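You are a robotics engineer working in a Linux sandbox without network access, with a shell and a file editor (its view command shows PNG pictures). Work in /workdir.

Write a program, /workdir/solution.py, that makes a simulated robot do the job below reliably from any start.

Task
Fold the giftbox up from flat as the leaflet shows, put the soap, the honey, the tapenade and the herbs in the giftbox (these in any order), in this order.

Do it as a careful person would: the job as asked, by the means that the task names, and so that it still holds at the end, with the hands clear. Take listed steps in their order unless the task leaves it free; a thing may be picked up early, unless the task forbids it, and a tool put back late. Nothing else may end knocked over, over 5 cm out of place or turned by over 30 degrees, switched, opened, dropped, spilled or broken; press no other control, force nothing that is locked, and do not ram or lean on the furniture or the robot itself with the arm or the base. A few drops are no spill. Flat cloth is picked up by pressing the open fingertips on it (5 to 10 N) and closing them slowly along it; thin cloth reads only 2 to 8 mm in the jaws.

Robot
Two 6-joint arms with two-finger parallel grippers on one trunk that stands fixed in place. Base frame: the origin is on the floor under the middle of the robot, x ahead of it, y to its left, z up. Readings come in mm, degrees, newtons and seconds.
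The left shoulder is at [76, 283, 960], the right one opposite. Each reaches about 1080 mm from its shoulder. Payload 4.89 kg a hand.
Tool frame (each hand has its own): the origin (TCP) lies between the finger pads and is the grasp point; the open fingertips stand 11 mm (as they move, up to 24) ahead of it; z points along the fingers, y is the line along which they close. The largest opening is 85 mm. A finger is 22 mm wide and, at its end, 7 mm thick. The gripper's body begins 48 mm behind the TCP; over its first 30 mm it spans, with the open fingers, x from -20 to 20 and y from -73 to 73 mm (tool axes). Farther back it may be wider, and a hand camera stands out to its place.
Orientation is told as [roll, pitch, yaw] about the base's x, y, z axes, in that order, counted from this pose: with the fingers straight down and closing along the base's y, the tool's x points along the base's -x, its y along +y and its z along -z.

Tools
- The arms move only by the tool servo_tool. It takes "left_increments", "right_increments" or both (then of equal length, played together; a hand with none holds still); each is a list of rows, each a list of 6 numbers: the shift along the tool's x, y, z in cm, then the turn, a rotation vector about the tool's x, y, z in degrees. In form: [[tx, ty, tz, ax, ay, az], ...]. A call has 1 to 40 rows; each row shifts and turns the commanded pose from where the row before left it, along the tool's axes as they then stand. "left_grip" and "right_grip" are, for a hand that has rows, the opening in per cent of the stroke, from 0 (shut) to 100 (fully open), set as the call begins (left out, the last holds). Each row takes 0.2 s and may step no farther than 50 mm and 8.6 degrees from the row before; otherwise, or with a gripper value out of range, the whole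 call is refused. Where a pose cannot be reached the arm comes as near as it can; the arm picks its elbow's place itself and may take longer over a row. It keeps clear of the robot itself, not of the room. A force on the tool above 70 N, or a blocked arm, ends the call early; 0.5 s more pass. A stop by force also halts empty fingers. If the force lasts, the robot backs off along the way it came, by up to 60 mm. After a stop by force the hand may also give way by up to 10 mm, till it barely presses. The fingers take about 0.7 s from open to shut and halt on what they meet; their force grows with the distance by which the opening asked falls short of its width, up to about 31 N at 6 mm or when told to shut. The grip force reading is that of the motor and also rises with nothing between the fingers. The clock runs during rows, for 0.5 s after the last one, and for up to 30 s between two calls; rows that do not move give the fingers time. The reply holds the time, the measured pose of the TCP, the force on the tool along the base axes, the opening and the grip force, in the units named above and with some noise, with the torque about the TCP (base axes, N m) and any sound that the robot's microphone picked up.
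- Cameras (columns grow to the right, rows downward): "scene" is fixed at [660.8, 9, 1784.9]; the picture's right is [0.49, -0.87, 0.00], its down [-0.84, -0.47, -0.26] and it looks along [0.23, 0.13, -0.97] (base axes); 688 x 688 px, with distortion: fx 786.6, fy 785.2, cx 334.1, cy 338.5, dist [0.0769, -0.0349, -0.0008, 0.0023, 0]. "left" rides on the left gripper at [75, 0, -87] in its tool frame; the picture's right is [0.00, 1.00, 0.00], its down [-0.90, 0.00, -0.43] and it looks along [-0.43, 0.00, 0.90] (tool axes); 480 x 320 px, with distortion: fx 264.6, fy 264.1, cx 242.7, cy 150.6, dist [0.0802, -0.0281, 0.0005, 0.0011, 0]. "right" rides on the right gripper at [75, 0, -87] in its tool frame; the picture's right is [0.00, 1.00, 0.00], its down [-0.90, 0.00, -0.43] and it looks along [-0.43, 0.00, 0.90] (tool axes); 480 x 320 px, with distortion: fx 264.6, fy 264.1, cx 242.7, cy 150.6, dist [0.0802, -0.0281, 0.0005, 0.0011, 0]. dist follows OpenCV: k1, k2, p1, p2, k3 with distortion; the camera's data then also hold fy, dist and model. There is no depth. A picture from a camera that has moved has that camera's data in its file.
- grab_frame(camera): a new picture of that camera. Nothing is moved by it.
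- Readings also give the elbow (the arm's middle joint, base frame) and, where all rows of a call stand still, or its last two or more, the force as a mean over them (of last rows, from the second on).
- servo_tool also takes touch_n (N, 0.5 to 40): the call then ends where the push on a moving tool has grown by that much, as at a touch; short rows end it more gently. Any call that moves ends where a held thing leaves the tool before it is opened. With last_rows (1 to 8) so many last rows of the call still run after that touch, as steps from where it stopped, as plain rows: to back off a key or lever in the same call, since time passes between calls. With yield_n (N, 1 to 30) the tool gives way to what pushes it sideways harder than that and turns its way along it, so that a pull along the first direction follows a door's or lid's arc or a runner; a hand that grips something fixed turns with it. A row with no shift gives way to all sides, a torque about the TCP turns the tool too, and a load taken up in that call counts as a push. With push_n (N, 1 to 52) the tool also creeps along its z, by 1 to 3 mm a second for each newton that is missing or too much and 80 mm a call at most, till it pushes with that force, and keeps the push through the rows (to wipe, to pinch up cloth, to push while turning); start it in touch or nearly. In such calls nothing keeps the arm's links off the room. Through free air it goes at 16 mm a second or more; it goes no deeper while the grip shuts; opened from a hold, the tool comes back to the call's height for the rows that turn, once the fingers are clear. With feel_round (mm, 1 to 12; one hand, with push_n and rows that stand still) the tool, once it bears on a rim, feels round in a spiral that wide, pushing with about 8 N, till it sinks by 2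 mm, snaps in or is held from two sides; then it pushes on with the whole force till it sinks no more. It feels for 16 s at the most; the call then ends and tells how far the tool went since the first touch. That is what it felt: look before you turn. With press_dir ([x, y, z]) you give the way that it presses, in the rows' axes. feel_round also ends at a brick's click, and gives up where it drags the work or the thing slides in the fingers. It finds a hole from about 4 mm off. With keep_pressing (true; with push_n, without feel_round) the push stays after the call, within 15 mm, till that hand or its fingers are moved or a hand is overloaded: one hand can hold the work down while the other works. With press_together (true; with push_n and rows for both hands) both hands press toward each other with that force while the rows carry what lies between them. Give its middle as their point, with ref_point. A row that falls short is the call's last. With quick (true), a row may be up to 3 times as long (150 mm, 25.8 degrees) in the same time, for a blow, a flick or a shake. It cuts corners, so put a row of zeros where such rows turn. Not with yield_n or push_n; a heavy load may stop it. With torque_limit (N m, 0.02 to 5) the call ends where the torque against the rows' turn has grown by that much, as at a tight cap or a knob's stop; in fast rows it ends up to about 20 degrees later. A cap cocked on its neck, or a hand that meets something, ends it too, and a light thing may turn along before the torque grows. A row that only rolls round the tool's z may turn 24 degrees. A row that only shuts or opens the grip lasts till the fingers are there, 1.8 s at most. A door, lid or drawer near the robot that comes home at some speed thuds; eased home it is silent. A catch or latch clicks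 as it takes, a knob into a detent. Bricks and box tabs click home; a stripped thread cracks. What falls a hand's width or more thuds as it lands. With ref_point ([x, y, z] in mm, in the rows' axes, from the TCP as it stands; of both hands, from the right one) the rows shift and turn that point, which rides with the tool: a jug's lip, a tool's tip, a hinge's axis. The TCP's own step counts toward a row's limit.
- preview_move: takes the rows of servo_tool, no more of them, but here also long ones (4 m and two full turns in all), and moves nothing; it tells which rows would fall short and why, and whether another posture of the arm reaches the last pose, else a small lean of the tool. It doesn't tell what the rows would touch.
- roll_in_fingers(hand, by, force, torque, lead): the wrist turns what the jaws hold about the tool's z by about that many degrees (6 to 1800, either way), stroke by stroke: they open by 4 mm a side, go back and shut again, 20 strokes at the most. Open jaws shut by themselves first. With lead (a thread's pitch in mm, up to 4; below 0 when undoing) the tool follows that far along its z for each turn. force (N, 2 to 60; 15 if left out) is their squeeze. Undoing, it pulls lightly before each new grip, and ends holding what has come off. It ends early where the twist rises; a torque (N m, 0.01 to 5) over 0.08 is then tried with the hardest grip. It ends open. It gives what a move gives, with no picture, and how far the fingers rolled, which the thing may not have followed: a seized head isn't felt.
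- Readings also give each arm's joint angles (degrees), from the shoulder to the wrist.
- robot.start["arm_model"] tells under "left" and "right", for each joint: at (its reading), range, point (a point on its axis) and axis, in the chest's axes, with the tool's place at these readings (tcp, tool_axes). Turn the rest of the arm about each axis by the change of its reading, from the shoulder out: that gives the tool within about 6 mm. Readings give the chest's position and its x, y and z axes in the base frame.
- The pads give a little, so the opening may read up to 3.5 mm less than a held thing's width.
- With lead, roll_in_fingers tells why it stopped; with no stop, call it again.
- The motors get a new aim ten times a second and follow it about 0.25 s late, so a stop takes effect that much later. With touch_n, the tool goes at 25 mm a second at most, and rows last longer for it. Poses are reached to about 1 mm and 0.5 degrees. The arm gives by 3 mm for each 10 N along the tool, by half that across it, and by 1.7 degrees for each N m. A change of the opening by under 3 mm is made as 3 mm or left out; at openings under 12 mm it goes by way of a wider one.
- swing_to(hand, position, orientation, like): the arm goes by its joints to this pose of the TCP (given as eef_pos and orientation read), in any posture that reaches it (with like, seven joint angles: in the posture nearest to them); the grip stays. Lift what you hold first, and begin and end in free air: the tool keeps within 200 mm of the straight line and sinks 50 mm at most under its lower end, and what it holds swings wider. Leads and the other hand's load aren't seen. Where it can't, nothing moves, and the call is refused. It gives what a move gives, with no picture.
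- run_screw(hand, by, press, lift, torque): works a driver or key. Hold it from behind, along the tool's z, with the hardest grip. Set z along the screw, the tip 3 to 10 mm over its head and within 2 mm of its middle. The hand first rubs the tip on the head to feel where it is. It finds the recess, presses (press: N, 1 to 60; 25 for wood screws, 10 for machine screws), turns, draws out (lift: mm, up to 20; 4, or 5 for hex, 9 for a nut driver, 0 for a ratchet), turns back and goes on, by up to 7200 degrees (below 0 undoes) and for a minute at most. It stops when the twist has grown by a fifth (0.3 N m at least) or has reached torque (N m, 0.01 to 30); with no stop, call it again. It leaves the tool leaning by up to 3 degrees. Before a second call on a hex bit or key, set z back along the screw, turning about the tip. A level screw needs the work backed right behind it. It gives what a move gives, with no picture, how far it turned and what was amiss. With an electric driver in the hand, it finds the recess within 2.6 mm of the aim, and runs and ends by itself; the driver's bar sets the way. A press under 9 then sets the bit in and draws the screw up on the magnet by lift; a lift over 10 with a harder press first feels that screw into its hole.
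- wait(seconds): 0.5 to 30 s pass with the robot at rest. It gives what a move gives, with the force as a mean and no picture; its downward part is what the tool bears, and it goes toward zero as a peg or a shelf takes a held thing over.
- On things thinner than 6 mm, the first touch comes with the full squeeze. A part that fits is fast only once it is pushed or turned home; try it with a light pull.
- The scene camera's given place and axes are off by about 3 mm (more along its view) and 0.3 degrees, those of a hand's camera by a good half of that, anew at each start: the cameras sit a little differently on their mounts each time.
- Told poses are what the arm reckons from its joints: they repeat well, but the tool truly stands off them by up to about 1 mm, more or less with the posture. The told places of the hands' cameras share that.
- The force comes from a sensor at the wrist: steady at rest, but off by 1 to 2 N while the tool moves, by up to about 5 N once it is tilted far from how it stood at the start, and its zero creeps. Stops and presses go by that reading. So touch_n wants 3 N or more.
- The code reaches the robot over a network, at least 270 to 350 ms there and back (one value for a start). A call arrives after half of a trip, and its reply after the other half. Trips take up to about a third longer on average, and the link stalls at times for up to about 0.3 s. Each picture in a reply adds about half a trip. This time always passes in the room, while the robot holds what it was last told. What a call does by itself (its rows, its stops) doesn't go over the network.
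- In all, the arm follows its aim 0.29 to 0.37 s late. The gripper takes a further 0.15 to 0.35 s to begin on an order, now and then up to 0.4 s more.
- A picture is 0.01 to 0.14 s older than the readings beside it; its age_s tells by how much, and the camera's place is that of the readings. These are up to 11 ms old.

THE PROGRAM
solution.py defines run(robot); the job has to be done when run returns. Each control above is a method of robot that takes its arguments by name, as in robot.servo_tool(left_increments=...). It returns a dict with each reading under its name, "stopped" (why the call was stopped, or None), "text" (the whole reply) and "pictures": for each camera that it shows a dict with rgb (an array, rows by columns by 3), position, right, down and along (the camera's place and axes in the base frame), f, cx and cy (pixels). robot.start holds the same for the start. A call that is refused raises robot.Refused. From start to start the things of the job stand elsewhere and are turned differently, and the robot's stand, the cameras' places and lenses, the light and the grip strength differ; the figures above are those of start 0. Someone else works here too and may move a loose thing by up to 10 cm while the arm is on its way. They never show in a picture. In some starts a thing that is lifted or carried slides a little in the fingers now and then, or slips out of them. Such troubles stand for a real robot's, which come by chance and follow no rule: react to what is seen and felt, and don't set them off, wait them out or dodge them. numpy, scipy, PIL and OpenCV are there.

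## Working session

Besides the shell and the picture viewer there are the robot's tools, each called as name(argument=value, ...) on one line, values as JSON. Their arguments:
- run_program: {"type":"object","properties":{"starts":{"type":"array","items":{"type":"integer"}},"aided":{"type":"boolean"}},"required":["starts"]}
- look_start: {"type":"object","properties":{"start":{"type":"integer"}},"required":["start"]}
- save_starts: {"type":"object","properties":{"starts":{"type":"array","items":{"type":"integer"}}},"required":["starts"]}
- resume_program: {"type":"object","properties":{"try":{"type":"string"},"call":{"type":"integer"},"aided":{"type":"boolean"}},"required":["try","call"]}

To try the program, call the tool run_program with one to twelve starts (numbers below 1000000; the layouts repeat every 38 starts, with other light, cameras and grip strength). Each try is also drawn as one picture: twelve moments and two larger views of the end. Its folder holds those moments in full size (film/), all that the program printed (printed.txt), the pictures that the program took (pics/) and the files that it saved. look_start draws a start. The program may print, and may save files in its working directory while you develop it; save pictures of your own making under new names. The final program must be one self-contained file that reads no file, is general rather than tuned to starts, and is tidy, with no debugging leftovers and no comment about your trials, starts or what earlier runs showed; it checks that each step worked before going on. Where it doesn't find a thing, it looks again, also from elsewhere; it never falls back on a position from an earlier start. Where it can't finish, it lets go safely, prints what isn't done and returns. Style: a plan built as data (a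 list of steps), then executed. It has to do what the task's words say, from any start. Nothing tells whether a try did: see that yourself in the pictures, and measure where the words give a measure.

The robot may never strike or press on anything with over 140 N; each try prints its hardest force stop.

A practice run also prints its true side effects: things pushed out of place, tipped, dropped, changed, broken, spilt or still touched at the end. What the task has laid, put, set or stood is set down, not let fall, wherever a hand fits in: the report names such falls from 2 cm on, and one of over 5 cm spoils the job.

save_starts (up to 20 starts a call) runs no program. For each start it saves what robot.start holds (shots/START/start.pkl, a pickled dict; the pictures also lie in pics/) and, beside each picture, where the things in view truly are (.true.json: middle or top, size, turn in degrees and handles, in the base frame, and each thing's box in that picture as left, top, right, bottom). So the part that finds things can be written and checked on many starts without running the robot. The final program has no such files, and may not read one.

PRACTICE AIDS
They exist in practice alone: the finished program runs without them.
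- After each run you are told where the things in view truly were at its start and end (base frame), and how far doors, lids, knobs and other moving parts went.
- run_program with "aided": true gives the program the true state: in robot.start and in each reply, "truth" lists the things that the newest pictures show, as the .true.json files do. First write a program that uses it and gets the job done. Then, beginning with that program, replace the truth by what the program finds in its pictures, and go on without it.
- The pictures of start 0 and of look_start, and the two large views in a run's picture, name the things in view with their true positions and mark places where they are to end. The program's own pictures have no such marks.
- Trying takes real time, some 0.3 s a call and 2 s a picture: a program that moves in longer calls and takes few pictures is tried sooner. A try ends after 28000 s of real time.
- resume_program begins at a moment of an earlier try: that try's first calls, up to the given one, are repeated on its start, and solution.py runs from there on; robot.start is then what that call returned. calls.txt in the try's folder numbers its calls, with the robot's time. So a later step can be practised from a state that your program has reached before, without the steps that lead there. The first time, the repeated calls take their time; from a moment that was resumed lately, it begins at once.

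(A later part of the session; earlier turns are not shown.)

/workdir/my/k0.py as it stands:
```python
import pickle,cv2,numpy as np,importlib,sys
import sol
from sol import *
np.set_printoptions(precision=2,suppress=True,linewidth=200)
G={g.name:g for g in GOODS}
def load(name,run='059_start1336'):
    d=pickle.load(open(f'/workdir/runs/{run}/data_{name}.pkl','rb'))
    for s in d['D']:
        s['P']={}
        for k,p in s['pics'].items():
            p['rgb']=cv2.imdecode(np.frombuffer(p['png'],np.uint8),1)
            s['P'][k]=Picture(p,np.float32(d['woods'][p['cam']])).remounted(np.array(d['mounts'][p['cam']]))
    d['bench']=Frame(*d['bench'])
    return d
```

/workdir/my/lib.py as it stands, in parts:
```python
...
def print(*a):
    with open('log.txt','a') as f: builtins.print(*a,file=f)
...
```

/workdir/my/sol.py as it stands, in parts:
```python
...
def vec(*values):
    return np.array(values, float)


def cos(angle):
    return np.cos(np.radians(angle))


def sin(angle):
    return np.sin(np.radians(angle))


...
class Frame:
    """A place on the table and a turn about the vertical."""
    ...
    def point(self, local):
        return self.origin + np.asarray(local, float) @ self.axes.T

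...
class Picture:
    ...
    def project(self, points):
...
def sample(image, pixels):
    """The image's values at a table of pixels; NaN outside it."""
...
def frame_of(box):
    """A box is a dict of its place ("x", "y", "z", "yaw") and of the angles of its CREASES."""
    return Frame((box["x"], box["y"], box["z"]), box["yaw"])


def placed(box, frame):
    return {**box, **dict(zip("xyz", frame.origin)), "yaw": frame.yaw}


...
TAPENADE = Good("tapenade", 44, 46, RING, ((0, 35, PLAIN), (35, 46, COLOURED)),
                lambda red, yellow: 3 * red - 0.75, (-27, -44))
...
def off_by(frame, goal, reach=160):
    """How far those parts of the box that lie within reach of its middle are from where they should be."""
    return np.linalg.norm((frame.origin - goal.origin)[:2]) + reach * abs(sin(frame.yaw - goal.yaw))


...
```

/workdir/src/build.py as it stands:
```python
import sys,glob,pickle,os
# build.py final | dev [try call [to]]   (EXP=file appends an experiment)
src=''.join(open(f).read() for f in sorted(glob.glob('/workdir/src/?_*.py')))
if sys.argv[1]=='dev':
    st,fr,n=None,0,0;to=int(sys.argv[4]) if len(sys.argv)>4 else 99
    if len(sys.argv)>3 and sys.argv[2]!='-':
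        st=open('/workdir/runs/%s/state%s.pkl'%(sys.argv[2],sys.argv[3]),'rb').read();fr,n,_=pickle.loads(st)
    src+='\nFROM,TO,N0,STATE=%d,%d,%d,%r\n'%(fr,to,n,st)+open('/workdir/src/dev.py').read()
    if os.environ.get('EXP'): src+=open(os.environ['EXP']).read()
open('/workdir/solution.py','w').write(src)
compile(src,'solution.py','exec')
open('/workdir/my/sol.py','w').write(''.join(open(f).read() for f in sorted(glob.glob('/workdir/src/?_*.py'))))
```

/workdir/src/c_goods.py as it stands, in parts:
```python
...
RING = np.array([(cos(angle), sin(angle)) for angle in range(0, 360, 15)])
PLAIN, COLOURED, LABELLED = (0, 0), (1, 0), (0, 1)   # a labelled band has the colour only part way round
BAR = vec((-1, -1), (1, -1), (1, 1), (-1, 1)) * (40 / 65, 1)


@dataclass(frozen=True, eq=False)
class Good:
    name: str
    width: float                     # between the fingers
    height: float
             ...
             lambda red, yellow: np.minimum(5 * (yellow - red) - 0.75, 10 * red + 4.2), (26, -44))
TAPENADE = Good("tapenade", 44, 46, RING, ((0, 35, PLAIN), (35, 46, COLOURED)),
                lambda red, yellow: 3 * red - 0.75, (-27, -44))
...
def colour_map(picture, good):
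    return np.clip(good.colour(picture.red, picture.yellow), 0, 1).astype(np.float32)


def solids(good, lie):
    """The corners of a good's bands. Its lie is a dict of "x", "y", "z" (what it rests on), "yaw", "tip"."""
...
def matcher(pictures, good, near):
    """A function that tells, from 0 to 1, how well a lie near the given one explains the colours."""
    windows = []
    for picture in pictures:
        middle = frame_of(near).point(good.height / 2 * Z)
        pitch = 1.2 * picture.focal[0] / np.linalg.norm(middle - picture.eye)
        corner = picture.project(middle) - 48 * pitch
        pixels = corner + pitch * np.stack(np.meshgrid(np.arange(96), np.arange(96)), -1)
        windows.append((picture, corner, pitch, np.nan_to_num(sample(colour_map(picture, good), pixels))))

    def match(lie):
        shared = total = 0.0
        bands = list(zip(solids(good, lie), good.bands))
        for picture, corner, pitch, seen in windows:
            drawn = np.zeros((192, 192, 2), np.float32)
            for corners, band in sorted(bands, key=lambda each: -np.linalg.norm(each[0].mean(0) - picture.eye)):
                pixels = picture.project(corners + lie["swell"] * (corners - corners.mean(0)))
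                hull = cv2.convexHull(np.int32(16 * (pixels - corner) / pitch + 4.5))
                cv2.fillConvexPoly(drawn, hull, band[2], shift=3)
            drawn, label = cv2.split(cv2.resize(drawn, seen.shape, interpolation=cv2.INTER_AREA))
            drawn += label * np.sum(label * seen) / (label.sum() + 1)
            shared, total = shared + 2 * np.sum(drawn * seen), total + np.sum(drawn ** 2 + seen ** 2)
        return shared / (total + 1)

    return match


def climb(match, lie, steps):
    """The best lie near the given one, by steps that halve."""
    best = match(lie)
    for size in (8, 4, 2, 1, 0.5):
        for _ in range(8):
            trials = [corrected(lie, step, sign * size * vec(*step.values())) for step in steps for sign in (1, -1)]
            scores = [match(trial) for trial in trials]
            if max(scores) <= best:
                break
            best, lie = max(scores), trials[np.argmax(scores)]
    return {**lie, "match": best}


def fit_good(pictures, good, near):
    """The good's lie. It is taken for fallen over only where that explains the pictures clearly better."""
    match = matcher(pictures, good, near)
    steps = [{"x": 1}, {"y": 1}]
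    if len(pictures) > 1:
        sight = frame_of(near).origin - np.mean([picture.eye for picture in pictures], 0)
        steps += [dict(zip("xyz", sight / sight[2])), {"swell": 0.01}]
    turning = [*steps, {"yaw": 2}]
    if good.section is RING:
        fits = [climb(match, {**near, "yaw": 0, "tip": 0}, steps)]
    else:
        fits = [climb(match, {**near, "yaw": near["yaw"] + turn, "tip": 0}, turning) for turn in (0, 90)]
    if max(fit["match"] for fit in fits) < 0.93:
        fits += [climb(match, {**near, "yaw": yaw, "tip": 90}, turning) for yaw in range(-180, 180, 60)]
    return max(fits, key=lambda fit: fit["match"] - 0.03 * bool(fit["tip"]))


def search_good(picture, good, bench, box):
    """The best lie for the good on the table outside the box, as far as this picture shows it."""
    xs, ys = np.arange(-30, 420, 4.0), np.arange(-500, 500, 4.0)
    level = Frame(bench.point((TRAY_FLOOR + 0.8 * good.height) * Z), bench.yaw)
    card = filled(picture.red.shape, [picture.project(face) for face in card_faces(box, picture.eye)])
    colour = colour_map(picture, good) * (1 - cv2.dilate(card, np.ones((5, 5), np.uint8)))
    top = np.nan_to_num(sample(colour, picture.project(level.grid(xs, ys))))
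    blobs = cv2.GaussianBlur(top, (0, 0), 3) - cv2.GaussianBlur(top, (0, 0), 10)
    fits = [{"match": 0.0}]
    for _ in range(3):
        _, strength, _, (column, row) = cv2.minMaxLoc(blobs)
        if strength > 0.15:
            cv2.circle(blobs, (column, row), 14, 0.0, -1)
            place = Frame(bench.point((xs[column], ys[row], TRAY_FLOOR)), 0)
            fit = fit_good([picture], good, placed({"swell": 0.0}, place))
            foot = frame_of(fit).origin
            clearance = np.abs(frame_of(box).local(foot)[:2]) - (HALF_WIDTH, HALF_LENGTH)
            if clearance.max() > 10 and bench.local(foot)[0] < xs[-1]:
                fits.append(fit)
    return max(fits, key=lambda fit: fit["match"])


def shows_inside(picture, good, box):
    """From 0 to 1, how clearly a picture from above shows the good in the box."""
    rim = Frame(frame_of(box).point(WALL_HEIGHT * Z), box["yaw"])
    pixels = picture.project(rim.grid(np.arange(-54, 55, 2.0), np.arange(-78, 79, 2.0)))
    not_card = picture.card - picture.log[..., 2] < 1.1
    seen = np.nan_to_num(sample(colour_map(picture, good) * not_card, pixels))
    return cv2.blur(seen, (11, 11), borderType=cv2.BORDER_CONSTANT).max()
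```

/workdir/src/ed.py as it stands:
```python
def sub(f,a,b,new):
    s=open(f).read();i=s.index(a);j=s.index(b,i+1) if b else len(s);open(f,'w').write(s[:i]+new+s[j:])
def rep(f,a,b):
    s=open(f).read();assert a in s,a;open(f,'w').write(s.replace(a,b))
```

```bash
cd /workdir/src && cat ed.py && cp -r /workdir/src /workdir/my/src_bak_060 && python3 - <<'EOF'
from ed import *
rep('c_goods.py','((0, 35, PLAIN), (35, 46, COLOURED))','((0, 38, PLAIN), (38, 46, COLOURED))')
rep('c_goods.py','''    return np.clip(good.colour(picture.red, picture.yellow), 0, 1).astype(np.float32)''','''    return np.clip(good.colour(picture.red, picture.yellow), 0, 2).astype(np.float32)''')
rep('c_goods.py','''        windows.append((picture, corner, pitch, np.nan_to_num(sample(colour_map(picture, good), pixels))))''','''        colour = np.nan_to_num(sample(colour_map(picture, good), pixels))
        ground = min(1.5 * np.median(colour), 1.0)
        windows.append((picture, corner, pitch, np.clip(colour - ground, 0, 1)))''')
rep('c_goods.py','for size in (8, 4, 2, 1, 0.5):','for size in (16, 8, 4, 2, 1, 0.5):')
rep('c_goods.py','if strength > 0.15:','if strength > 0.08:')
rep('c_goods.py','sample(colour_map(picture, good) * not_card, pixels)','sample(np.minimum(colour_map(picture, good), not_card), pixels)')
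EOF
python3 build.py final; cd ../my; cat > k2.py <<'EOF'
from k0 import *
import time
def err(l,s,g):
    if 'x' not in l: return '   none            '
    c=solids(g,l).reshape(-1,3);c=(c.max(0)+c.min(0))/2
    e=c-s['truth']['centre'];dy=(l['yaw']-s['truth']['yaw']-90+180)%360-180
    return '%.2f e%3.0f z%+3.0f %s%+4.0f'%(l['match'],np.linalg.norm(e[:2]),e[2],'T' if l['tip'] else 'u',dy)
if __name__=='__main__':
  for name in sys.argv[1:]:
    d=load(*name.split(':'));g=G[name.split(':')[0]];print(name,'search far|mid ; fit ab | abtop')
    for s in d['D']:
        c=s['truth']['centre'];out=[];L=[];t=time.time()
        for k in ('far','mid'): L.append(search_good(s['P'][k],g,d['bench'],d['box']));out.append(err(L[-1],s,g))
        l=max(L,key=lambda l:l['match'])
        for ks in ('a b','a b top') if 'x' in l else ():
            l=fit_good([s['P'][k] for k in ks.split()],g,l);h=climb(matcher([s['P']['hover']],g,l),l,[{'x':1},{'y':1}])
            out.append(err(l,s,g)+' s%+.2f h%.2f d%2.0f'%(l['swell'],h['match'],off_by(frame_of(h),frame_of(l))))
        print('%4.0f'%s['truth']['yaw'],' | '.join(out),'%.0fs'%(time.time()-t),flush=True)
EOF
cat > k2.sh <<'EOF'
export OMP_NUM_THREADS=1
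(python3 k2.py tapenade herbs:058_start1336 > k2_t.txt &  python3 k2.py herbs honey > k2_h.txt; wait); cat k2_t.txt k2_h.txt
EOF
bash k2.sh
```

```text
def sub(f,a,b,new):
    s=open(f).read();i=s.index(a);j=s.index(b,i+1) if b else len(s);open(f,'w').write(s[:i]+new+s[j:])
def rep(f,a,b):
    s=open(f).read();assert a in s,a;open(f,'w').write(s.replace(a,b))
tapenade search far|mid ; fit ab | abtop
 180    none             | 0.87 e  3 z +9 T  +2 | 0.93 e  1 z -2 T  +0 s-0.04 h0.95 d 0 | 0.93 e  1 z -1 T  +0 s-0.04 h0.95 d 0 2s
-144 0.57 e  3 z +1 T +12 | 0.51 e  5 z +1 T +24 | 0.75 e  3 z +0 T  +5 s+0.01 h0.92 d 0 | 0.79 e  2 z -2 T  +3 s+0.02 h0.92 d 1 1s
-108 0.72 e  3 z +1 T  +5 | 0.64 e  4 z +1 T +10 | 0.65 e  2 z -1 T  +5 s+0.00 h0.83 d 0 | 0.71 e  1 z -3 T  +2 s+0.01 h0.83 d 1 1s
 -72 0.84 e  2 z +1 T  -1 | 0.76 e  2 z +1 T  -6 | 0.89 e  1 z -2 T  -4 s-0.04 h0.86 d 1 | 0.89 e  1 z -0 T  -2 s-0.07 h0.85 d 1 2s
 -36 0.87 e  2 z +1 T  +5 | 0.84 e  2 z +1 T  +5 | 0.93 e  1 z -2 T  -2 s-0.05 h0.94 d 2 | 0.94 e  1 z -0 T  -2 s-0.07 h0.93 d 1 2s
   0 0.89 e 37 z +1 T+178 | 0.84 e 38 z +1 T+176 | 0.85 e 39 z +3 T-170 s-0.12 h0.87 d 0 | 0.83 e 37 z +2 T-178 s-0.12 h0.90 d 1 2s
  36 0.90 e  2 z +1 T -10 | 0.89 e  4 z +1 T -14 | 0.94 e  2 z -2 T  -6 s-0.07 h0.91 d 2 | 0.93 e  2 z -2 T  -2 s-0.10 h0.92 d 4 1s
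  72 0.90 e  5 z +1 T -22 | 0.90 e  5 z +1 T -22 | 0.94 e  3 z -2 T  -7 s-0.08 h0.96 d 1 | 0.92 e  2 z -1 T  -6 s-0.09 h0.97 d 0 2s
 108 0.91 e  3 z +1 T +10 | 0.91 e  6 z +1 T +13 | 0.98 e  1 z +0 T  +0 s-0.08 h0.99 d 0 | 0.96 e  1 z +0 T  +0 s-0.09 h0.99 d 0 2s
 144 0.89 e 39 z +1 T-177 | 0.87 e 39 z +1 T-176 | 0.93 e 37 z -1 T+179 s-0.11 h0.88 d 2 | 0.87 e 37 z +0 T+178 s-0.12 h0.89 d 2 1s
-180 0.83 e  4 z +1 T  -2 | 0.74 e  4 z +1 T +10 | 0.89 e  2 z +2 T  +2 s-0.10 h0.89 d 0 | 0.88 e  2 z -0 T  +2 s-0.03 h0.92 d 1 1s
herbs:058_start1336 search far|mid ; fit ab | abtop
 180    none             | 0.92 e  3 z +8 T  +2 | 0.93 e  4 z +3 T-179 s-0.10 h0.92 d 1 | 0.93 e  4 z +1 T-179 s-0.06 h0.92 d 1 2s
-176 0.94 e  5 z +0 T-180 | 0.94 e  0 z +0 T  -4 | 0.91 e  1 z +1 T  +0 s-0.05 h0.91 d 1 | 0.92 e  0 z -0 T  +0 s-0.02 h0.91 d 0 2s
-136 0.78 e  3 z +0 T  +0 | 0.74 e  3 z +0 T  +0 | 0.77 e  1 z -1 T  +2 s-0.01 h0.69 d 0 | 0.83 e  0 z -1 T  +1 s-0.00 h0.69 d 1 2s
herbs search far|mid ; fit ab | abtop
 180    none             | 0.92 e  3 z +8 T  +2 | 0.93 e  1 z +2 T  +1 s-0.08 h0.91 d 1 | 0.93 e  1 z +2 T  +0 s-0.08 h0.91 d 0 2s
-144 0.85 e  1 z +0 T  +6 | 0.81 e  2 z +0 T  +3 | 0.84 e  1 z -1 T  +4 s-0.03 h0.87 d 4 | 0.87 e  1 z -1 T  +2 s-0.00 h0.86 d 3 2s
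-107 0.86 e  3 z +1 T  +3 | 0.85 e  3 z +1 T  +4 | 0.88 e  0 z -1 T  +2 s-0.01 h0.88 d 0 | 0.86 e  0 z -1 T  +1 s-0.01 h0.88 d 0 2s
-109 0.83 e  3 z +0 T  +5 | 0.83 e  3 z +0 T  +1 | 0.85 e  1 z -2 T  +3 s-0.02 h0.87 d 1 | 0.85 e  0 z -2 T  +2 s-0.02 h0.87 d 1 2s
 -98 0.86 e  2 z +0 T  +3 | 0.85 e  3 z +0 T  +2 | 0.87 e  0 z -2 T  +1 s+0.00 h0.89 d 1 | 0.86 e  0 z -2 T  +1 s-0.01 h0.90 d 1 2s
 -98 0.86 e 34 z +0 T-151 | 0.87 e 32 z +0 T-117 | 0.84 e  3 z +4 T  +1 s-0.24 h0.90 d 0 | 0.84 e  3 z +2 T  +2 s-0.19 h0.91 d 1 2s
 -73 0.91 e  2 z +0 T  +2 | 0.90 e  3 z +0 T  -1 | 0.89 e  1 z +1 T  +2 s-0.09 h0.91 d 0 | 0.88 e  1 z +0 T  +2 s-0.08 h0.91 d 0 2s
 -36 0.79 e 15 z +7 u -54 | 0.78 e 18 z +7 u -54 | 0.80 e 11 z +7 T-174 s-0.33 h0.57 d 9 | 0.84 e  1 z +0 T  +2 s-0.04 h0.75 d 1 2s
   1 0.85 e  9 z +0 T +12 | 0.86 e  7 z +0 T  +8 | 0.80 e  2 z -0 T  -3 s-0.04 h0.80 d 1 | 0.85 e  1 z +1 T  +0 s-0.06 h0.80 d 1 2s
  36 0.87 e  1 z +0 T  +2 | 0.85 e  2 z +0 T  +2 | 0.88 e  3 z -2 T  +3 s-0.05 h0.80 d 4 | 0.89 e  1 z -1 T  -1 s-0.03 h0.81 d 1 2s
  72 0.90 e  1 z +0 T  +1 | 0.91 e  2 z +0 T  +4 | 0.94 e  1 z +0 T  +2 s-0.04 h0.96 d 0 | 0.91 e  1 z -1 T  +2 s-0.03 h0.96 d 1 3s
honey search far|mid ; fit ab | abtop
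   1 0.68 e129 z +9 T+175 | 0.81 e  2 z +9 T  -3 | 0.78 e  2 z -3 T  -3 s+0.05 h0.76 d 1 | 0.74 e  3 z -4 T  -3 s+0.06 h0.76 d 0 3s
 -36 0.91 e  1 z +1 T  -4 | 0.92 e  0 z +1 T  -2 | 0.91 e  0 z +2 T  -2 s+0.00 h0.86 d 2 | 0.89 e  1 z +1 T  -2 s+0.02 h0.85 d 2 3s
 -70 0.91 e  1 z +1 T  -2 | 0.91 e  1 z +1 T  -2 | 0.92 e  2 z +0 T  +0 s+0.02 h0.91 d 0 | 0.89 e  2 z +0 T  -1 s+0.01 h0.91 d 0 3s
-107 0.90 e  2 z +1 T  -2 | 0.91 e  2 z +1 T  -5 | 0.91 e  2 z -0 T  +0 s+0.01 h0.93 d 1 | 0.88 e  2 z -1 T  -2 s+0.01 h0.92 d 1 3s
-142 0.87 e  1 z +1 T  +0 | 0.87 e  1 z +1 T  +1 | 0.87 e  1 z -0 T  +1 s-0.01 h0.87 d 1 | 0.85 e  1 z -0 T  +0 s-0.01 h0.87 d 1 2s
-179 0.90 e  2 z +1 T  -1 | 0.90 e  2 z +1 T  -2 | 0.90 e  0 z -0 T  +2 s-0.04 h0.89 d 0 | 0.88 e  0 z -0 T  +2 s-0.04 h0.89 d 0 2s
 146 0.93 e  0 z +1 T  +2 | 0.94 e  2 z +1 T  +4 | 0.93 e  1 z -1 T  +2 s-0.02 h0.97 d 2 | 0.90 e  1 z -1 T  +1 s-0.02 h0.97 d 1 2s
 110 0.93 e  0 z +1 T  +2 | 0.93 e  1 z +1 T  +5 | 0.93 e  0 z -0 T  +2 s-0.02 h0.92 d 1 | 0.90 e  0 z -0 T  +0 s-0.01 h0.92 d 0 3s
  74 0.89 e  0 z +1 T  -3 | 0.90 e  0 z +1 T  -1 | 0.91 e  1 z -1 T  -2 s-0.01 h0.92 d 0 | 0.88 e  1 z -1 T  -1 s-0.01 h0.92 d 0 3s
  37 0.87 e  0 z +1 T  -5 | 0.88 e  0 z +1 T  -4 | 0.92 e  0 z +0 T  -3 s-0.05 h0.86 d 1 | 0.88 e  1 z -1 T  -3 s-0.03 h0.87 d 2 3s
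   1 0.85 e  1 z +1 T  -4 | 0.86 e  1 z +1 T  -5 | 0.86 e  1 z +1 T  -3 s+0.01 h0.84 d 1 | 0.86 e  2 z -1 T  -3 s+0.01 h0.85 d 0 3s
```

```bash
cd /workdir/my; cat > k6.py <<'EOF'
from k2 import *
d=load('tapenade');g=TAPENADE
for s in d['D']:
    c=s['truth']['centre'];y=s['truth']['yaw']+90;out=[]
    for ks in ('a b','a b top','a b top side'):
        P=[s['P'][k] for k in ks.split()]
        l=dict(x=c[0],y=c[1],z=c[2]-22,yaw=y,tip=90,swell=0.);m=matcher(P,g,l)
        r={**l,'x':c[0]+38*cos(y),'y':c[1]+38*sin(y),'yaw':y+180}
        sight=frame_of(l).origin-np.mean([p.eye for p in P],0)
        st=[{'x':1},{'y':1},{'yaw':2},dict(zip('xyz',sight/sight[2])),{'swell':.01}]
        out.append('%.2f %.2f'%(climb(m,l,st)['match'],climb(m,r,st)['match']))
    print(s['truth']['yaw'],out)
EOF
python3 k6.py
```

```text
180.0 ['0.94 0.78', '0.93 0.75', '0.93 0.71']
-144.0 ['0.73 0.40', '0.78 0.48', '0.78 0.60']
-108.0 ['0.57 0.52', '0.71 0.52', '0.74 0.59']
-72.0 ['0.88 0.52', '0.88 0.52', '0.89 0.60']
-36.0 ['0.93 0.71', '0.94 0.64', '0.94 0.70']
0.0 ['0.89 0.85', '0.89 0.82', '0.88 0.84']
36.0 ['0.94 0.64', '0.92 0.68', '0.90 0.73']
72.0 ['0.93 0.49', '0.92 0.53', '0.89 0.56']
108.0 ['0.98 0.60', '0.96 0.59', '0.95 0.61']
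144.0 ['0.83 0.91', '0.80 0.87', '0.80 0.85']
-180.0 ['0.89 0.76', '0.88 0.72', '0.87 0.70']
```

```bash
cd /workdir/src && python3 - <<'EOF'
from ed import *
f='c_goods.py'
rep(f,'''PLAIN, COLOURED, LABELLED = (0, 0), (1, 0), (0, 1)   # a labelled band has the colour only part way round
BAR = vec((-1, -1), (1, -1), (1, 1), (-1, 1)) * (40 / 65, 1)
''','''BAR = vec((-1, -1), (1, -1), (1, 1), (-1, 1)) * (40 / 65, 1)
COLOURED = (1, 0, 0)                 # such a band of a good has its colour all round,
LABELLED = (0, 1, 0)                 # such a one only part way round,
STARK = (0, 0, 1)                    # such a one is black and white,
PLAIN = (0, 0, 0)                    # and such a one may look like the ground
SLIDES = ({"x": 1}, {"y": 1})
''')
rep(f,'((0, 38, PLAIN), (38, 46, COLOURED))','((0, 38, STARK), (38, 46, COLOURED))')
sub(f,'        ground = min(','def climb','''        ground = min(1.5 * np.median(colour), 1.0)
        dull = np.nan_to_num(np.clip(1.5 - 4 * np.abs(sample(picture.log, pixels)[..., 1]), 0, 1))
        windows.append((picture, corner, pitch, np.clip(colour - ground, 0, 1), dull))

    def match(lie):
        shared = total = 0.0
        bands = list(zip(solids(good, lie), good.bands))
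        for picture, corner, pitch, seen, dull in windows:
            drawn = np.zeros((192, 192, 3), np.float32)
            for corners, band in sorted(bands, key=lambda each: -np.linalg.norm(each[0].mean(0) - picture.eye)):
                pixels = picture.project(corners + lie["swell"] * (corners - corners.mean(0)))
                hull = cv2.convexHull(np.int32(16 * (pixels - corner) / pitch + 4.5))
                cv2.fillConvexPoly(drawn, hull, band[2], shift=3)
            drawn, label, stark = cv2.split(cv2.resize(drawn, seen.shape, interpolation=cv2.INTER_AREA))
            drawn += label * np.sum(label * seen) / (label.sum() + 1)
            shared += 2 * np.sum(drawn * seen)
            total += np.sum(drawn ** 2 + seen ** 2 + 0.1 * stark * dull)
        return shared / (total + 1)

    return match


''')
rep(f,'''    steps = [{"x": 1}, {"y": 1}]
''','''    steps = list(SLIDES)
''')
rep(f,'''        fits += [climb(match, {**near, "yaw": yaw, "tip": 90}, turning) for yaw in range(-180, 180, 60)]
''','''        fallen = [climb(match, {**near, "yaw": yaw, "tip": 90}, turning) for yaw in range(-180, 180, 60)]
        best = max(fallen, key=lambda fit: fit["match"])
        beyond_lid = Frame(frame_of(best).point(good.bands[-1][0] * X), best["yaw"] + 180)
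        fits += [best, climb(match, placed(best, beyond_lid), turning)]
''')
EOF
python3 build.py final; cd ../my; bash k2.sh | head -14
```

```text
tapenade search far|mid ; fit ab | abtop
 180    none             | 0.83 e  3 z +9 T  +2 | 0.91 e  0 z -0 T  +0 s-0.06 h0.91 d 0 | 0.90 e  1 z -1 T  +0 s-0.05 h0.92 d 1 2s
-144 0.50 e  3 z +1 T  +9 | 0.45 e  4 z +1 T +22 | 0.67 e  3 z -0 T  +4 s+0.00 h0.88 d 0 | 0.72 e  2 z +1 T  +5 s-0.13 h0.87 d 2 2s
-108 0.65 e  3 z +1 T  +4 | 0.57 e  3 z +1 T  +1 | 0.59 e  1 z -2 T  +1 s-0.02 h0.78 d 1 | 0.67 e  0 z -1 T  +1 s-0.04 h0.78 d 1 2s
 -72 0.77 e  2 z +1 T  -3 | 0.68 e  2 z +1 T  -6 | 0.83 e  1 z -0 T  -3 s-0.03 h0.78 d 0 | 0.83 e  1 z -1 T  -2 s-0.02 h0.78 d 0 2s
 -36 0.80 e  2 z +1 T  +5 | 0.77 e  3 z +1 T  +4 | 0.88 e  1 z -1 T  -2 s-0.07 h0.91 d 1 | 0.89 e  1 z +1 T  -2 s-0.08 h0.90 d 1 2s
   0 0.79 e  3 z +1 T  -7 | 0.76 e  2 z +1 T  -6 | 0.86 e  4 z +3 T  -6 s-0.11 h0.85 d 1 | 0.86 e  3 z +2 T  -6 s-0.11 h0.85 d 2 2s
  36 0.87 e  2 z +1 T -10 | 0.87 e  4 z +1 T -14 | 0.93 e  2 z -3 T  -4 s-0.08 h0.91 d 3 | 0.92 e  2 z -2 T  -2 s-0.10 h0.92 d 4 2s
  72 0.87 e  5 z +1 T -22 | 0.88 e  5 z +1 T -22 | 0.93 e  3 z -2 T  -7 s-0.08 h0.96 d 1 | 0.91 e  2 z -1 T  -6 s-0.09 h0.96 d 0 2s
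 108 0.89 e  3 z +1 T +10 | 0.89 e  4 z +1 T +12 | 0.97 e  1 z -1 T  -1 s-0.08 h0.98 d 0 | 0.95 e  1 z +0 T  +0 s-0.08 h0.98 d 0 2s
 144 0.73 e  5 z +1 T +13 | 0.73 e  8 z +1 T +15 | 0.87 e  7 z -1 T  +8 s-0.28 h0.79 d 6 | 0.78 e  9 z +7 T  +6 s-0.34 h0.82 d 2 2s
-180 0.77 e  2 z +1 T  -1 | 0.68 e  3 z +1 T  +7 | 0.87 e  1 z +1 T  +3 s-0.10 h0.86 d 1 | 0.84 e  1 z +1 T  +2 s-0.06 h0.88 d 1 2s
herbs:058_start1336 search far|mid ; fit ab | abtop
 180    none             | 0.92 e  3 z +8 T  +2 | 0.93 e  4 z +3 T-179 s-0.10 h0.92 d 1 | 0.93 e  4 z +1 T-179 s-0.06 h0.92 d 1 3s
```

```bash
cd /workdir; grep -n -A7 "LIE herbs" runs/059*/log.txt | cut -c1-170 | sed -n 10,62p
```

```text
663:  LIE herbs [989.0, -120.0, 793.0] yaw -54 true -144.0 90
664- .1080 r [ 985.7 -122.5  804.7] F [-0.5  0.5 -1.4] w 85.2 oF 0.7 
665- .1081 r [ 985.6 -122.7  804.7] F [-0.4  0.5 -1.4] w 50.4 oF 0.7 
666-  GRIP 50.4 50.00000000000007
667- .1082 r [ 984.6 -123.4  832.1] F [-0.4  0.4 -1.6] w 50.4 oF 0.7 
668- .1083 r [ 987.2 -126.5  831.8] F [-1.6  0.2 -1.7] w 50.4 oF 0.8 
669- .1084 r [ 987.4 -126.1  804.7] F [-0.9 -0.6  0.1] w 50.4 oF 0.8 touch
670- .1085 r [ 987.4 -126.   804.7] F [-1.1 -0.5 -0.5] w 58.8 oF 0.9 
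--
680:  LIE herbs [989.0, -121.0, 792.0] yaw -18 true -107.0 90
681- .1103 r [ 977.3 -115.7  824.2] F [ 0.8  1.2 -0.2] w 85.2 oF 0.6 touch
682- .1104 r [ 977.1 -116.   825.4] F [1.2 0.5 3.1] w 33.6 oF 0.3 
683-  GRIP 33.6 39.000000000000014
684- .1105 r [ 984.6 -118.6  837.1] F [-0.5  0.7  2.6] w 0.0 oF 0.4 
685-TROUBLE the herbs slipped out
686- .1106 r [ 984.9 -118.7  835. ] F [ 0.3  0.8 -0.6] w 85.2 oF 0.3 
687- .1107 r [ 579.8 -301.8  992.9] F [ 0.1 -0.6  0.2] w 85.2 oF 0.8 
--
695:  LIE herbs [995.0, -129.0, 793.0] yaw -18 true -109.0 90
696- .1123 r [ 981.4 -123.4  827.7] F [-0.4  0.7  0.6] w 85.2 oF 0.5 touch
697- .1124 r [ 981.9 -123.8  837.6] F [0.3 0.5 2.4] w 0.0 oF 0.6 stopped in row 1 (right hand): the held thing left the tool
698-  GRIP 0.0 39.000000000000014
699- .1125 r [ 990.2 -127.   837.3] F [0.5 0.5 1.2] w 0.0 oF 0.8 stopped in row 1 (right hand): the held thing left the tool
700-TROUBLE the herbs slipped out
701- .1126 r [ 989.9 -126.8  836.7] F [ 0.4  0.3 -0.8] w 85.2 oF 0.7 
702- .1127 r [ 580.8 -299.5 1000.1] F [ 0.6 -0.8 -0.2] w 85.2 oF 0.7 
--
710:  LIE herbs [1000.0, -127.0, 793.0] yaw -18 true -98.0 90
711- .1143 r [ 986.1 -122.3  825.5] F [0.9 0.2 0.4] w 85.2 oF 0.9 touch
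712- .1144 r [ 985.7 -122.2  837.2] F [0.  0.1 2.6] w 0.0 oF 0.7 stopped in row 1 (right hand): the held thing left the tool
713-  GRIP 0.0 39.000000000000014
714- .1145 r [ 995.2 -124.9  837.1] F [ 0.3 -0.2  1. ] w 0.0 oF 0.8 stopped in row 1 (right hand): the held thing left the tool
715-TROUBLE the herbs slipped out
716- .1146 r [ 995.1 -124.8  837. ] F [0.2 0.3 0.3] w 85.2 oF 0.8 
717- .1147 r [ 581.5 -299.8  999. ] F [-0.5 -0.5  0.1] w 85.2 oF 0.6 
--
725:  LIE herbs [1000.0, -127.0, 793.0] yaw -18 true -98.0 90
726- .1163 r [ 994.6 -125.3  806.5] F [-1.2  0.2  0.9] w 85.2 oF 0.9 
727- .1164 r [ 995.3 -125.3  805.8] F [ 0.4  0.1 -0.5] w 39.2 oF 0.8 
728-  GRIP 39.2 39.000000000000014
729- .1165 r [ 995.2 -125.5  834.3] F [ 1.2 -0.2 -1.3] w 39.2 oF 0.8 
730- .1166 r [ 983.9 -123.6  835.3] F [ 0.8 -0.4 -1.6] w 39.2 oF 0.8 
731- .1167 r [ 984.1 -123.4  805.4] F [-0.1  0.1  0.1] w 39.2 oF 1.1 touch
732- .1168 r [ 984.1 -123.4  805.4] F [ 0.2  0.2 -0.6] w 47.6 oF 0.4 
--
742:  LIE herbs [1000.0, -116.0, 793.0] yaw 18 true -73.0 90
743- .1186 r [ 991.  -118.7  818.7] F [0.4 0.8 0.2] w 85.6 oF 0.6 touch
744- .1187 r [ 990.4 -119.2  819.3] F [0.7 0.3 1.8] w 37.6 oF 0.4 
745-  GRIP 37.6 39.000000000000014
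746- .1188 r [ 995.3 -117.5  834.2] F [ 0.7 -0.4 -1.3] w 37.6 oF 0.4 
747- .1189 r [ 986.1 -125.2  835. ] F [-0.1 -0.8 -1.2] w 37.6 oF 0.7 
748- .1190 r [ 986.2 -124.6  819.2] F [-0.7 -0.2 -0.1] w 37.6 oF 0.4 touch
749- .1191 r [ 986.2 -124.5  819.3] F [-0.8  0.1  0. ] w 47.2 oF 0.6 
```

```bash
cd /workdir; grep -B2 "left the tool" runs/0[234]*/log.txt | grep -v TEXT | cut -c1-150 | grep -B2 "w 0.0.*left the tool\|w [3-6].*left the tool" | head -90; grep -l "slipped" runs/*/log.txt runs/*/printed.txt
```

```text
runs/024_start1/log.txt- .33 l [680.4  54.6 785.4] F [0.9 0.  8.1] w 60.9 oF -0.8 
runs/024_start1/log.txt- .34 l [678.1  49.6 785.1] F [0.5 1.9 8.2] w 61.5 oF -0.8 
runs/024_start1/log.txt: .35 l [677.   48.7 882.9] F [0.  0.4 0.1] w 60.0 oF -1.0 stopped in row 3 (left hand): the held thing left the tool
--
runs/025_start1/log.txt- .13 l [786.2 230.8 778.9] F [-1.4 -0.1  7.4] w 81.6 oF -0.2 
runs/025_start1/log.txt- .14 l [673.8  42.2 778.8] F [1.1 3.3 7.7] w 81.6 oF -0.3 
runs/025_start1/log.txt: .15 l [673.2  40.5 876.3] F [-0.1  0.4 -0.1] w 79.2 oF 0.5 stopped in row 3 (left hand): the held thing left the tool
--
runs/025_start1/log.txt- .27 l [704.9  93.7 778.9] F [ 1.3 -0.1  7.7] w 81.6 oF -0.3 
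runs/025_start1/log.txt- .28 l [677.6  48.1 779. ] F [1.2 3.1 8. ] w 81.3 oF -0.2 
runs/025_start1/log.txt: .29 l [677.1  47.1 866.1] F [ 0.8 -0.9  0.9] w 79.2 oF -0.5 stopped in row 3 (left hand): the held thing left the tool
--
runs/025_start1/log.txt- .37 l [682.5  57.9 779. ] F [1.1 0.3 7.7] w 81.6 oF -0.7 
runs/025_start1/log.txt- .38 l [678.7  49.8 778.6] F [-1.5  3.1  9.4] w 81.6 oF -0.5 
runs/025_start1/log.txt: .39 l [678.7  49.4 876.2] F [-0.7  0.2  0.2] w 79.6 oF -0.8 stopped in row 3 (left hand): the held thing left the tool
--
runs/025_start11/log.txt- .12 l [697.2  67.6 779.5] F [-0.1  0.   1. ] w 80.4 oF 0.0 touch
runs/025_start11/log.txt- .13 l [696.5  67.8 779.5] F [-3.3  1.4 12.2] w 80.0 oF -0.1 
runs/025_start11/log.txt: .14 l [681.2  75.3 780.7] F [-0.6 -0.5  1.7] w 77.6 oF -0.3 stopped in row 4 (left hand): the held thing left the tool
--
runs/025_start11/log.txt- .27 l [679.6  74.9 778.5] F [ 0.7 -0.7  7.6] w 81.6 oF -0.4 
runs/025_start11/log.txt- .28 l [630.9  48.  778.7] F [1.9 1.9 7.3] w 81.6 oF -0.2 
runs/025_start11/log.txt: .29 l [629.3  47.1 876.1] F [-0.2  0.4 -0.3] w 80.0 oF -0.1 stopped in row 3 (left hand): the held thing left the tool
--
runs/026_start2/log.txt- .13 l [729.1 193.7 779.3] F [1.1 0.4 7.6] w 81.2 oF 0.3 
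runs/026_start2/log.txt- .14 l [624.2  42.8 779.1] F [1.8 3.2 8.3] w 81.5 oF 0.3 
runs/026_start2/log.txt: .15 l [622.6  42.  857.5] F [0.  0.8 0.4] w 80.3 oF 0.5 stopped in row 3 (left hand): the held thing left the tool
--
runs/026_start2/log.txt- .27 l [637.5  87.2 779.3] F [1.2 0.8 7.5] w 81.2 oF -0.2 
runs/026_start2/log.txt- .28 l [628.8  48.3 778.8] F [-0.1  3.3  8.8] w 82.2 oF -0.3 
runs/026_start2/log.txt: .29 l [628.3  46.9 867.4] F [0.  0.6 0.3] w 80.3 oF -0.2 stopped in row 3 (left hand): the held thing left the tool
--
runs/027_start16/log.txt- .13 l [760.9 228.4 779.6] F [ 1.5 -0.3  7.4] w 81.2 oF 0.7 
runs/027_start16/log.txt- .14 l [674.2  40.9 779.4] F [1.2 3.5 8.1] w 81.5 oF 0.5 
runs/027_start16/log.txt: .15 l [672.8  40.4 856.8] F [ 0.5  0.1 -0.5] w 80.4 oF -0.1 stopped in row 3 (left hand): the held thing left the tool
--
runs/027_start16/log.txt- .27 l [693.5  91.2 779.6] F [-1.8  0.7  7.6] w 81.2 oF 0.4 
runs/027_start16/log.txt- .28 l [677.5  47.7 779.5] F [1.4 3.  7.7] w 81.5 oF 0.4 
runs/027_start16/log.txt: .29 l [676.   47.4 877. ] F [ 0.3  0.5 -0.6] w 80.4 oF -0.1 stopped in row 3 (left hand): the held thing left the tool
--
runs/027_start20/log.txt- .13 l [795.6 148.3 779. ] F [-1.7  0.7  7.2] w 81.3 oF 0.0 
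runs/027_start20/log.txt- .14 l [675.5  45.3 778.7] F [2.3 2.5 6.2] w 81.7 oF -0.2 
runs/027_start20/log.txt: .15 l [673.6  45.  867.1] F [-0.1  0.4 -0.5] w 80.4 oF 0.2 stopped in row 3 (left hand): the held thing left the tool
--
runs/027_start20/log.txt- .23 l [692.2  75.9 779. ] F [0.4 0.5 7.9] w 81.3 oF 0.0 
runs/027_start20/log.txt- .24 l [679.8  49.6 778.3] F [2.  3.4 7.8] w 81.9 oF 0.3 
runs/027_start20/log.txt: .25 l [678.5  48.3 865.7] F [-0.6  0.6  0. ] w 80.4 oF 0.2 stopped in row 3 (left hand): the held thing left the tool
--
runs/027_start20/log.txt- .51 l [679.5  52.7 779. ] F [-0.7 -0.6  7.4] w 81.7 oF 0.2 
runs/027_start20/log.txt- .52 l [743.   48.9 777.9] F [-3.1  0.6  6.1] w 81.9 oF 0.2 
runs/027_start20/log.txt: .53 l [742.5  49.2 866.3] F [ 0.1  0.3 -0.4] w 80.4 oF 0.2 stopped in row 3 (left hand): the held thing left the tool
--
runs/027_start24/log.txt- .13 l [751.2 115.6 779.5] F [-0.9 -0.3  7. ] w 81.6 oF 0.0 
runs/027_start24/log.txt- .14 l [625.5  46.8 779.4] F [1.3 1.  7.1] w 81.6 oF -0.1 
runs/027_start24/log.txt: .15 l [624.5  46.8 867.3] F [ 0.5  0.1 -0.4] w 80.4 oF 0.2 stopped in row 3 (left hand): the held thing left the tool
--
runs/027_start24/log.txt- .23 l [643.   60.2 779.3] F [-1.4  0.1  7.5] w 81.6 oF -0.4 
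runs/027_start24/log.txt- .24 l [630.2  50.3 779.6] F [0.6 2.  7.7] w 81.3 oF -0.2 
runs/027_start24/log.txt: .25 l [629.8  49.3 876.2] F [ 0.9  0.  -0.9] w 79.6 oF 0.6 stopped in row 3 (left hand): the held thing left the tool
--
runs/027_start29/log.txt- .41 l [692.1  45.  778.4] F [-1.5 -0.3  7.4] w 81.6 oF 0.5 
runs/027_start29/log.txt- .42 l [738.4  48.5 777.9] F [-3.7 -0.7  7.1] w 82.3 oF 0.5 
runs/027_start29/log.txt: .43 l [739.3  48.6 877. ] F [-0.5 -0.3  0.1] w 80.2 oF 0.5 stopped in row 3 (left hand): the held thing left the tool
--
runs/027_start33/log.txt- .13 l [813.3 178.4 779.1] F [0.1 0.4 6.5] w 81.2 oF -0.2 
runs/027_start33/log.txt- .14 l [672.2  44.6 778.9] F [1.  1.8 7.6] w 81.6 oF -0.1 
runs/027_start33/log.txt: .15 l [670.6  44.  857. ] F [ 0.4 -0.1 -0.6] w 80.4 oF -0.2 stopped in row 3 (left hand): the held thing left the tool
--
runs/027_start33/log.txt- .27 l [702.1  81.8 779.3] F [ 2.  -0.9  7. ] w 81.2 oF -0.4 
runs/027_start33/log.txt- .28 l [677.4  48.9 779. ] F [1.8 2.5 6.8] w 81.6 oF -0.2 
runs/027_start33/log.txt: .29 l [676.   48.5 866. ] F [-1.1  0.5 -0.6] w 80.4 oF 0.1 stopped in row 3 (left hand): the held thing left the tool
--
runs/027_start7/log.txt- .41 l [689.   46.7 779.4] F [0.1 0.6 6.9] w 81.2 oF -0.4 
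runs/027_start7/log.txt- .42 l [740.   48.6 778.8] F [-2.5  0.8  6.5] w 82.1 oF -0.1 
runs/027_start7/log.txt: .43 l [739.7  48.7 867.1] F [-0.4  0.   0.3] w 80.3 oF -0.2 stopped in row 3 (left hand): the held thing left the tool
--
runs/028_start11/log.txt- .180 r [625.4 -29.5 833.5] F [-0.3  0.6  1.6] w 30.4 oF 22.9 
runs/028_start11/log.txt- .181 r [625.7 -29.1 822.3] F [-0.4 -0.3  2.4] w 27.2 oF 22.9 
runs/028_start11/log.txt: .182 r [625.9 -34.7 813.4] F [-0.9  1.4  0.4] w 20.8 oF 5.1 stopped in row 5 (right hand): the held thing left the tool
--
runs/028_start13/log.txt- .179 r [672.4 -20.3 834.6] F [ 1.  -0.3  1.8] w 29.6 oF 19.3 
runs/028_start13/log.txt- .180 r [672.9 -22.1 830.7] F [-2.8 -8.5 18.2] w 28.9 oF 17.9 
runs/028_start13/log.txt: .181 r [671.8 -24.7 810.5] F [ 0.4 -1.4  1.2] w 19.7 oF 1.6 stopped in row 5 (right hand): the held thing left the tool
runs/028_start13/log.txt- .182 r [676.4 -28.4 801.8] F [-0.2  0.9  1.1] w 22.1 oF 1.3 
runs/028_start13/log.txt- .183 r [676.  -27.6 798.1] F [0.9 3.7 6.2] w 19.0 oF 1.4 
runs/028_start13/log.txt: .184 r [676.1 -31.3 794.7] F [0.4 0.1 0.5] w 11.9 oF 1.6 stopped in row 3 (right hand): the held thing left the tool
--
runs/028_start20/log.txt- .13 l [795.9 148.1 778.9] F [0.7 0.8 5.8] w 81.3 oF -0.1 
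runs/028_start20/log.txt- .14 l [675.   45.7 778.8] F [2.9 2.2 6.8] w 81.7 oF 0.2 
runs/028_start20/log.txt: .15 l [673.3  45.1 865.6] F [ 0.2  0.2 -0.6] w 80.4 oF -0.1 stopped in row 3 (left hand): the held thing left the tool
runs/028_start20/log.txt
runs/038_start15/log.txt
runs/042_start17/log.txt
runs/043_start28/log.txt
runs/055_start1336/log.txt
runs/056_start1336/log.txt
runs/059_start1336/log.txt
runs/048_start1140/printed.txt
runs/048_start1336/printed.txt
```

```bash
cd /workdir; for r in 028_start20 038_start15 042_start17 043_start28; do echo $r; grep -B4 -A9 "slipped" runs/$r/log.txt | grep -v "TEXT\|SURVEY\|w 8[45]" | cut -c1-110 | head -24; done; for r in 048_start1140 048_start1336; do grep -n "left the tool" runs/$r/calls.txt | tail -4 | cut -c1-200; done; sed -n 300,304p runs/048_start1140/calls.txt | cut -c1-200
```

```text
028_start20
 .233 l [992.  206.8 795. ] F [0.  1.5 1.5] w 64.9 oF 0.2 
 .234 l [991.6 206.6 859.6] F [-0.1  0.3 -1.5] w 54.0 oF 0.0 stopped in row 3 (left hand): the held thing left
  TROUBLE Trouble('the soap slipped out')
Trouble when trying to put the soap in the giftbox: the soap slipped out.
 .235 l [991.6 206.6 859.3] F [-0.3  0.5 -1.4] w 65.5 oF -0.1 
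 .236 l [ 580.2  399.9 1000.2] F [ 0.1  0.3 -0.8] w 65.5 oF 0.2 
STEP 14 put the soap in the giftbox call 241 t 565.0
  FIT1 soap [989.8 204.3 772.3] yaw 11 tip 0 m 0.98 ERR [-0.2  0.3 -0.7] 11.0 0
038_start15
 .223 l [939.3 166.5 796. ] F [ 1.1 -0.5  0.5] w 64.7 oF -0.3 
 .224 l [939.6 166.4 861.1] F [ 0.9 -0.5 -0.9] w 64.7 oF -0.3 
 .225 l [814.7 115.6 862.6] F [ 1.2 -0.7  0.3] w 0.0 oF -0.4 stopped in row 6 (left hand): the held thing left
  TROUBLE Trouble('the soap slipped out')
Trouble when trying to put the soap in the giftbox: the soap slipped out.
 .226 l [580.4 400.2 999.9] F [ 0.8 -0.4 -0.1] w 0.0 oF -0.4 
STEP 14 put the soap in the giftbox call 230 t 544.0
  FIT1 soap [1006.2  567.1  771.7] yaw 62 tip 0 m 0.49 ERR [209.2 471.1   6.7] 43.0 180
  FIT1 soap [850.4  81.5 771.7] yaw 90 tip 0 m 0.37 ERR [ 53.4 -14.5   6.7] 43.0 180
  FIT1 soap [1107.5  446.4  771.7] yaw 90 tip 0 m 0.55 ERR [310.5 350.4   6.7] 43.0 180
042_start17
 .322 l [983.1  19.5 816.6] F [-0.5 -1.1 -0.5] w 39.1 oF -0.1 
 .323 l [983.9  18.7 879.8] F [ 0.2 -2.4 -1.1] w 27.0 oF 0.2 stopped in row 3 (left hand): the held thing left
  TROUBLE Trouble('the herbs slipped out')
Trouble when trying to put the herbs in the giftbox: the herbs slipped out.
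 .324 l [983.9  18.5 879.5] F [ 0.1 -2.1 -1.2] w 44.5 oF 0.3 
 .325 l [579.1 400.3 998.8] F [-0.6  0.7 -1.3] w 44.5 oF 0.1 
STEP 19 put the herbs in the giftbox call 329 t 745.2
  FIT1 herbs [990.7  21.  774.4] yaw 0 tip 0 m 0.81 ERR [1.7 2.  1.4] -11.0 0
043_start28
 .285 r [ 980.7 -191.5  813.1] F [ 0.1  0.4 -1.5] w 44.1 oF 0.7 
 .286 r [ 982.8 -192.5  876. ] F [ 0.4  0.5 -1.2] w 28.3 oF 0.6 stopped in row 3 (right hand): the held thing 
  TROUBLE Trouble('the tapenade slipped out')
Trouble when trying to put the tapenade in the giftbox: the tapenade slipped out.
 .287 r [ 982.8 -192.5  876. ] F [ 0.2  0.6 -1.2] w 44.1 oF 0.6 
 .288 r [ 581.  -300.6 1001.2] F [ 0.6 -0.4 -1.7] w 44.1 oF 0.2 
STEP 18 put the tapenade in the giftbox call 292 t 666.8
  FIT1 tapenade [ 991.3 -198.   772.2] yaw 0 tip 0 m 0.93 ERR [ 2.3  0.  -0.8] -2.0 0
300 664.0 s servo_tool
301 665.6 s servo_tool
302 669.2 s servo_tool
303 671.1 s servo_tool
304 671.4 s grab_frame
```

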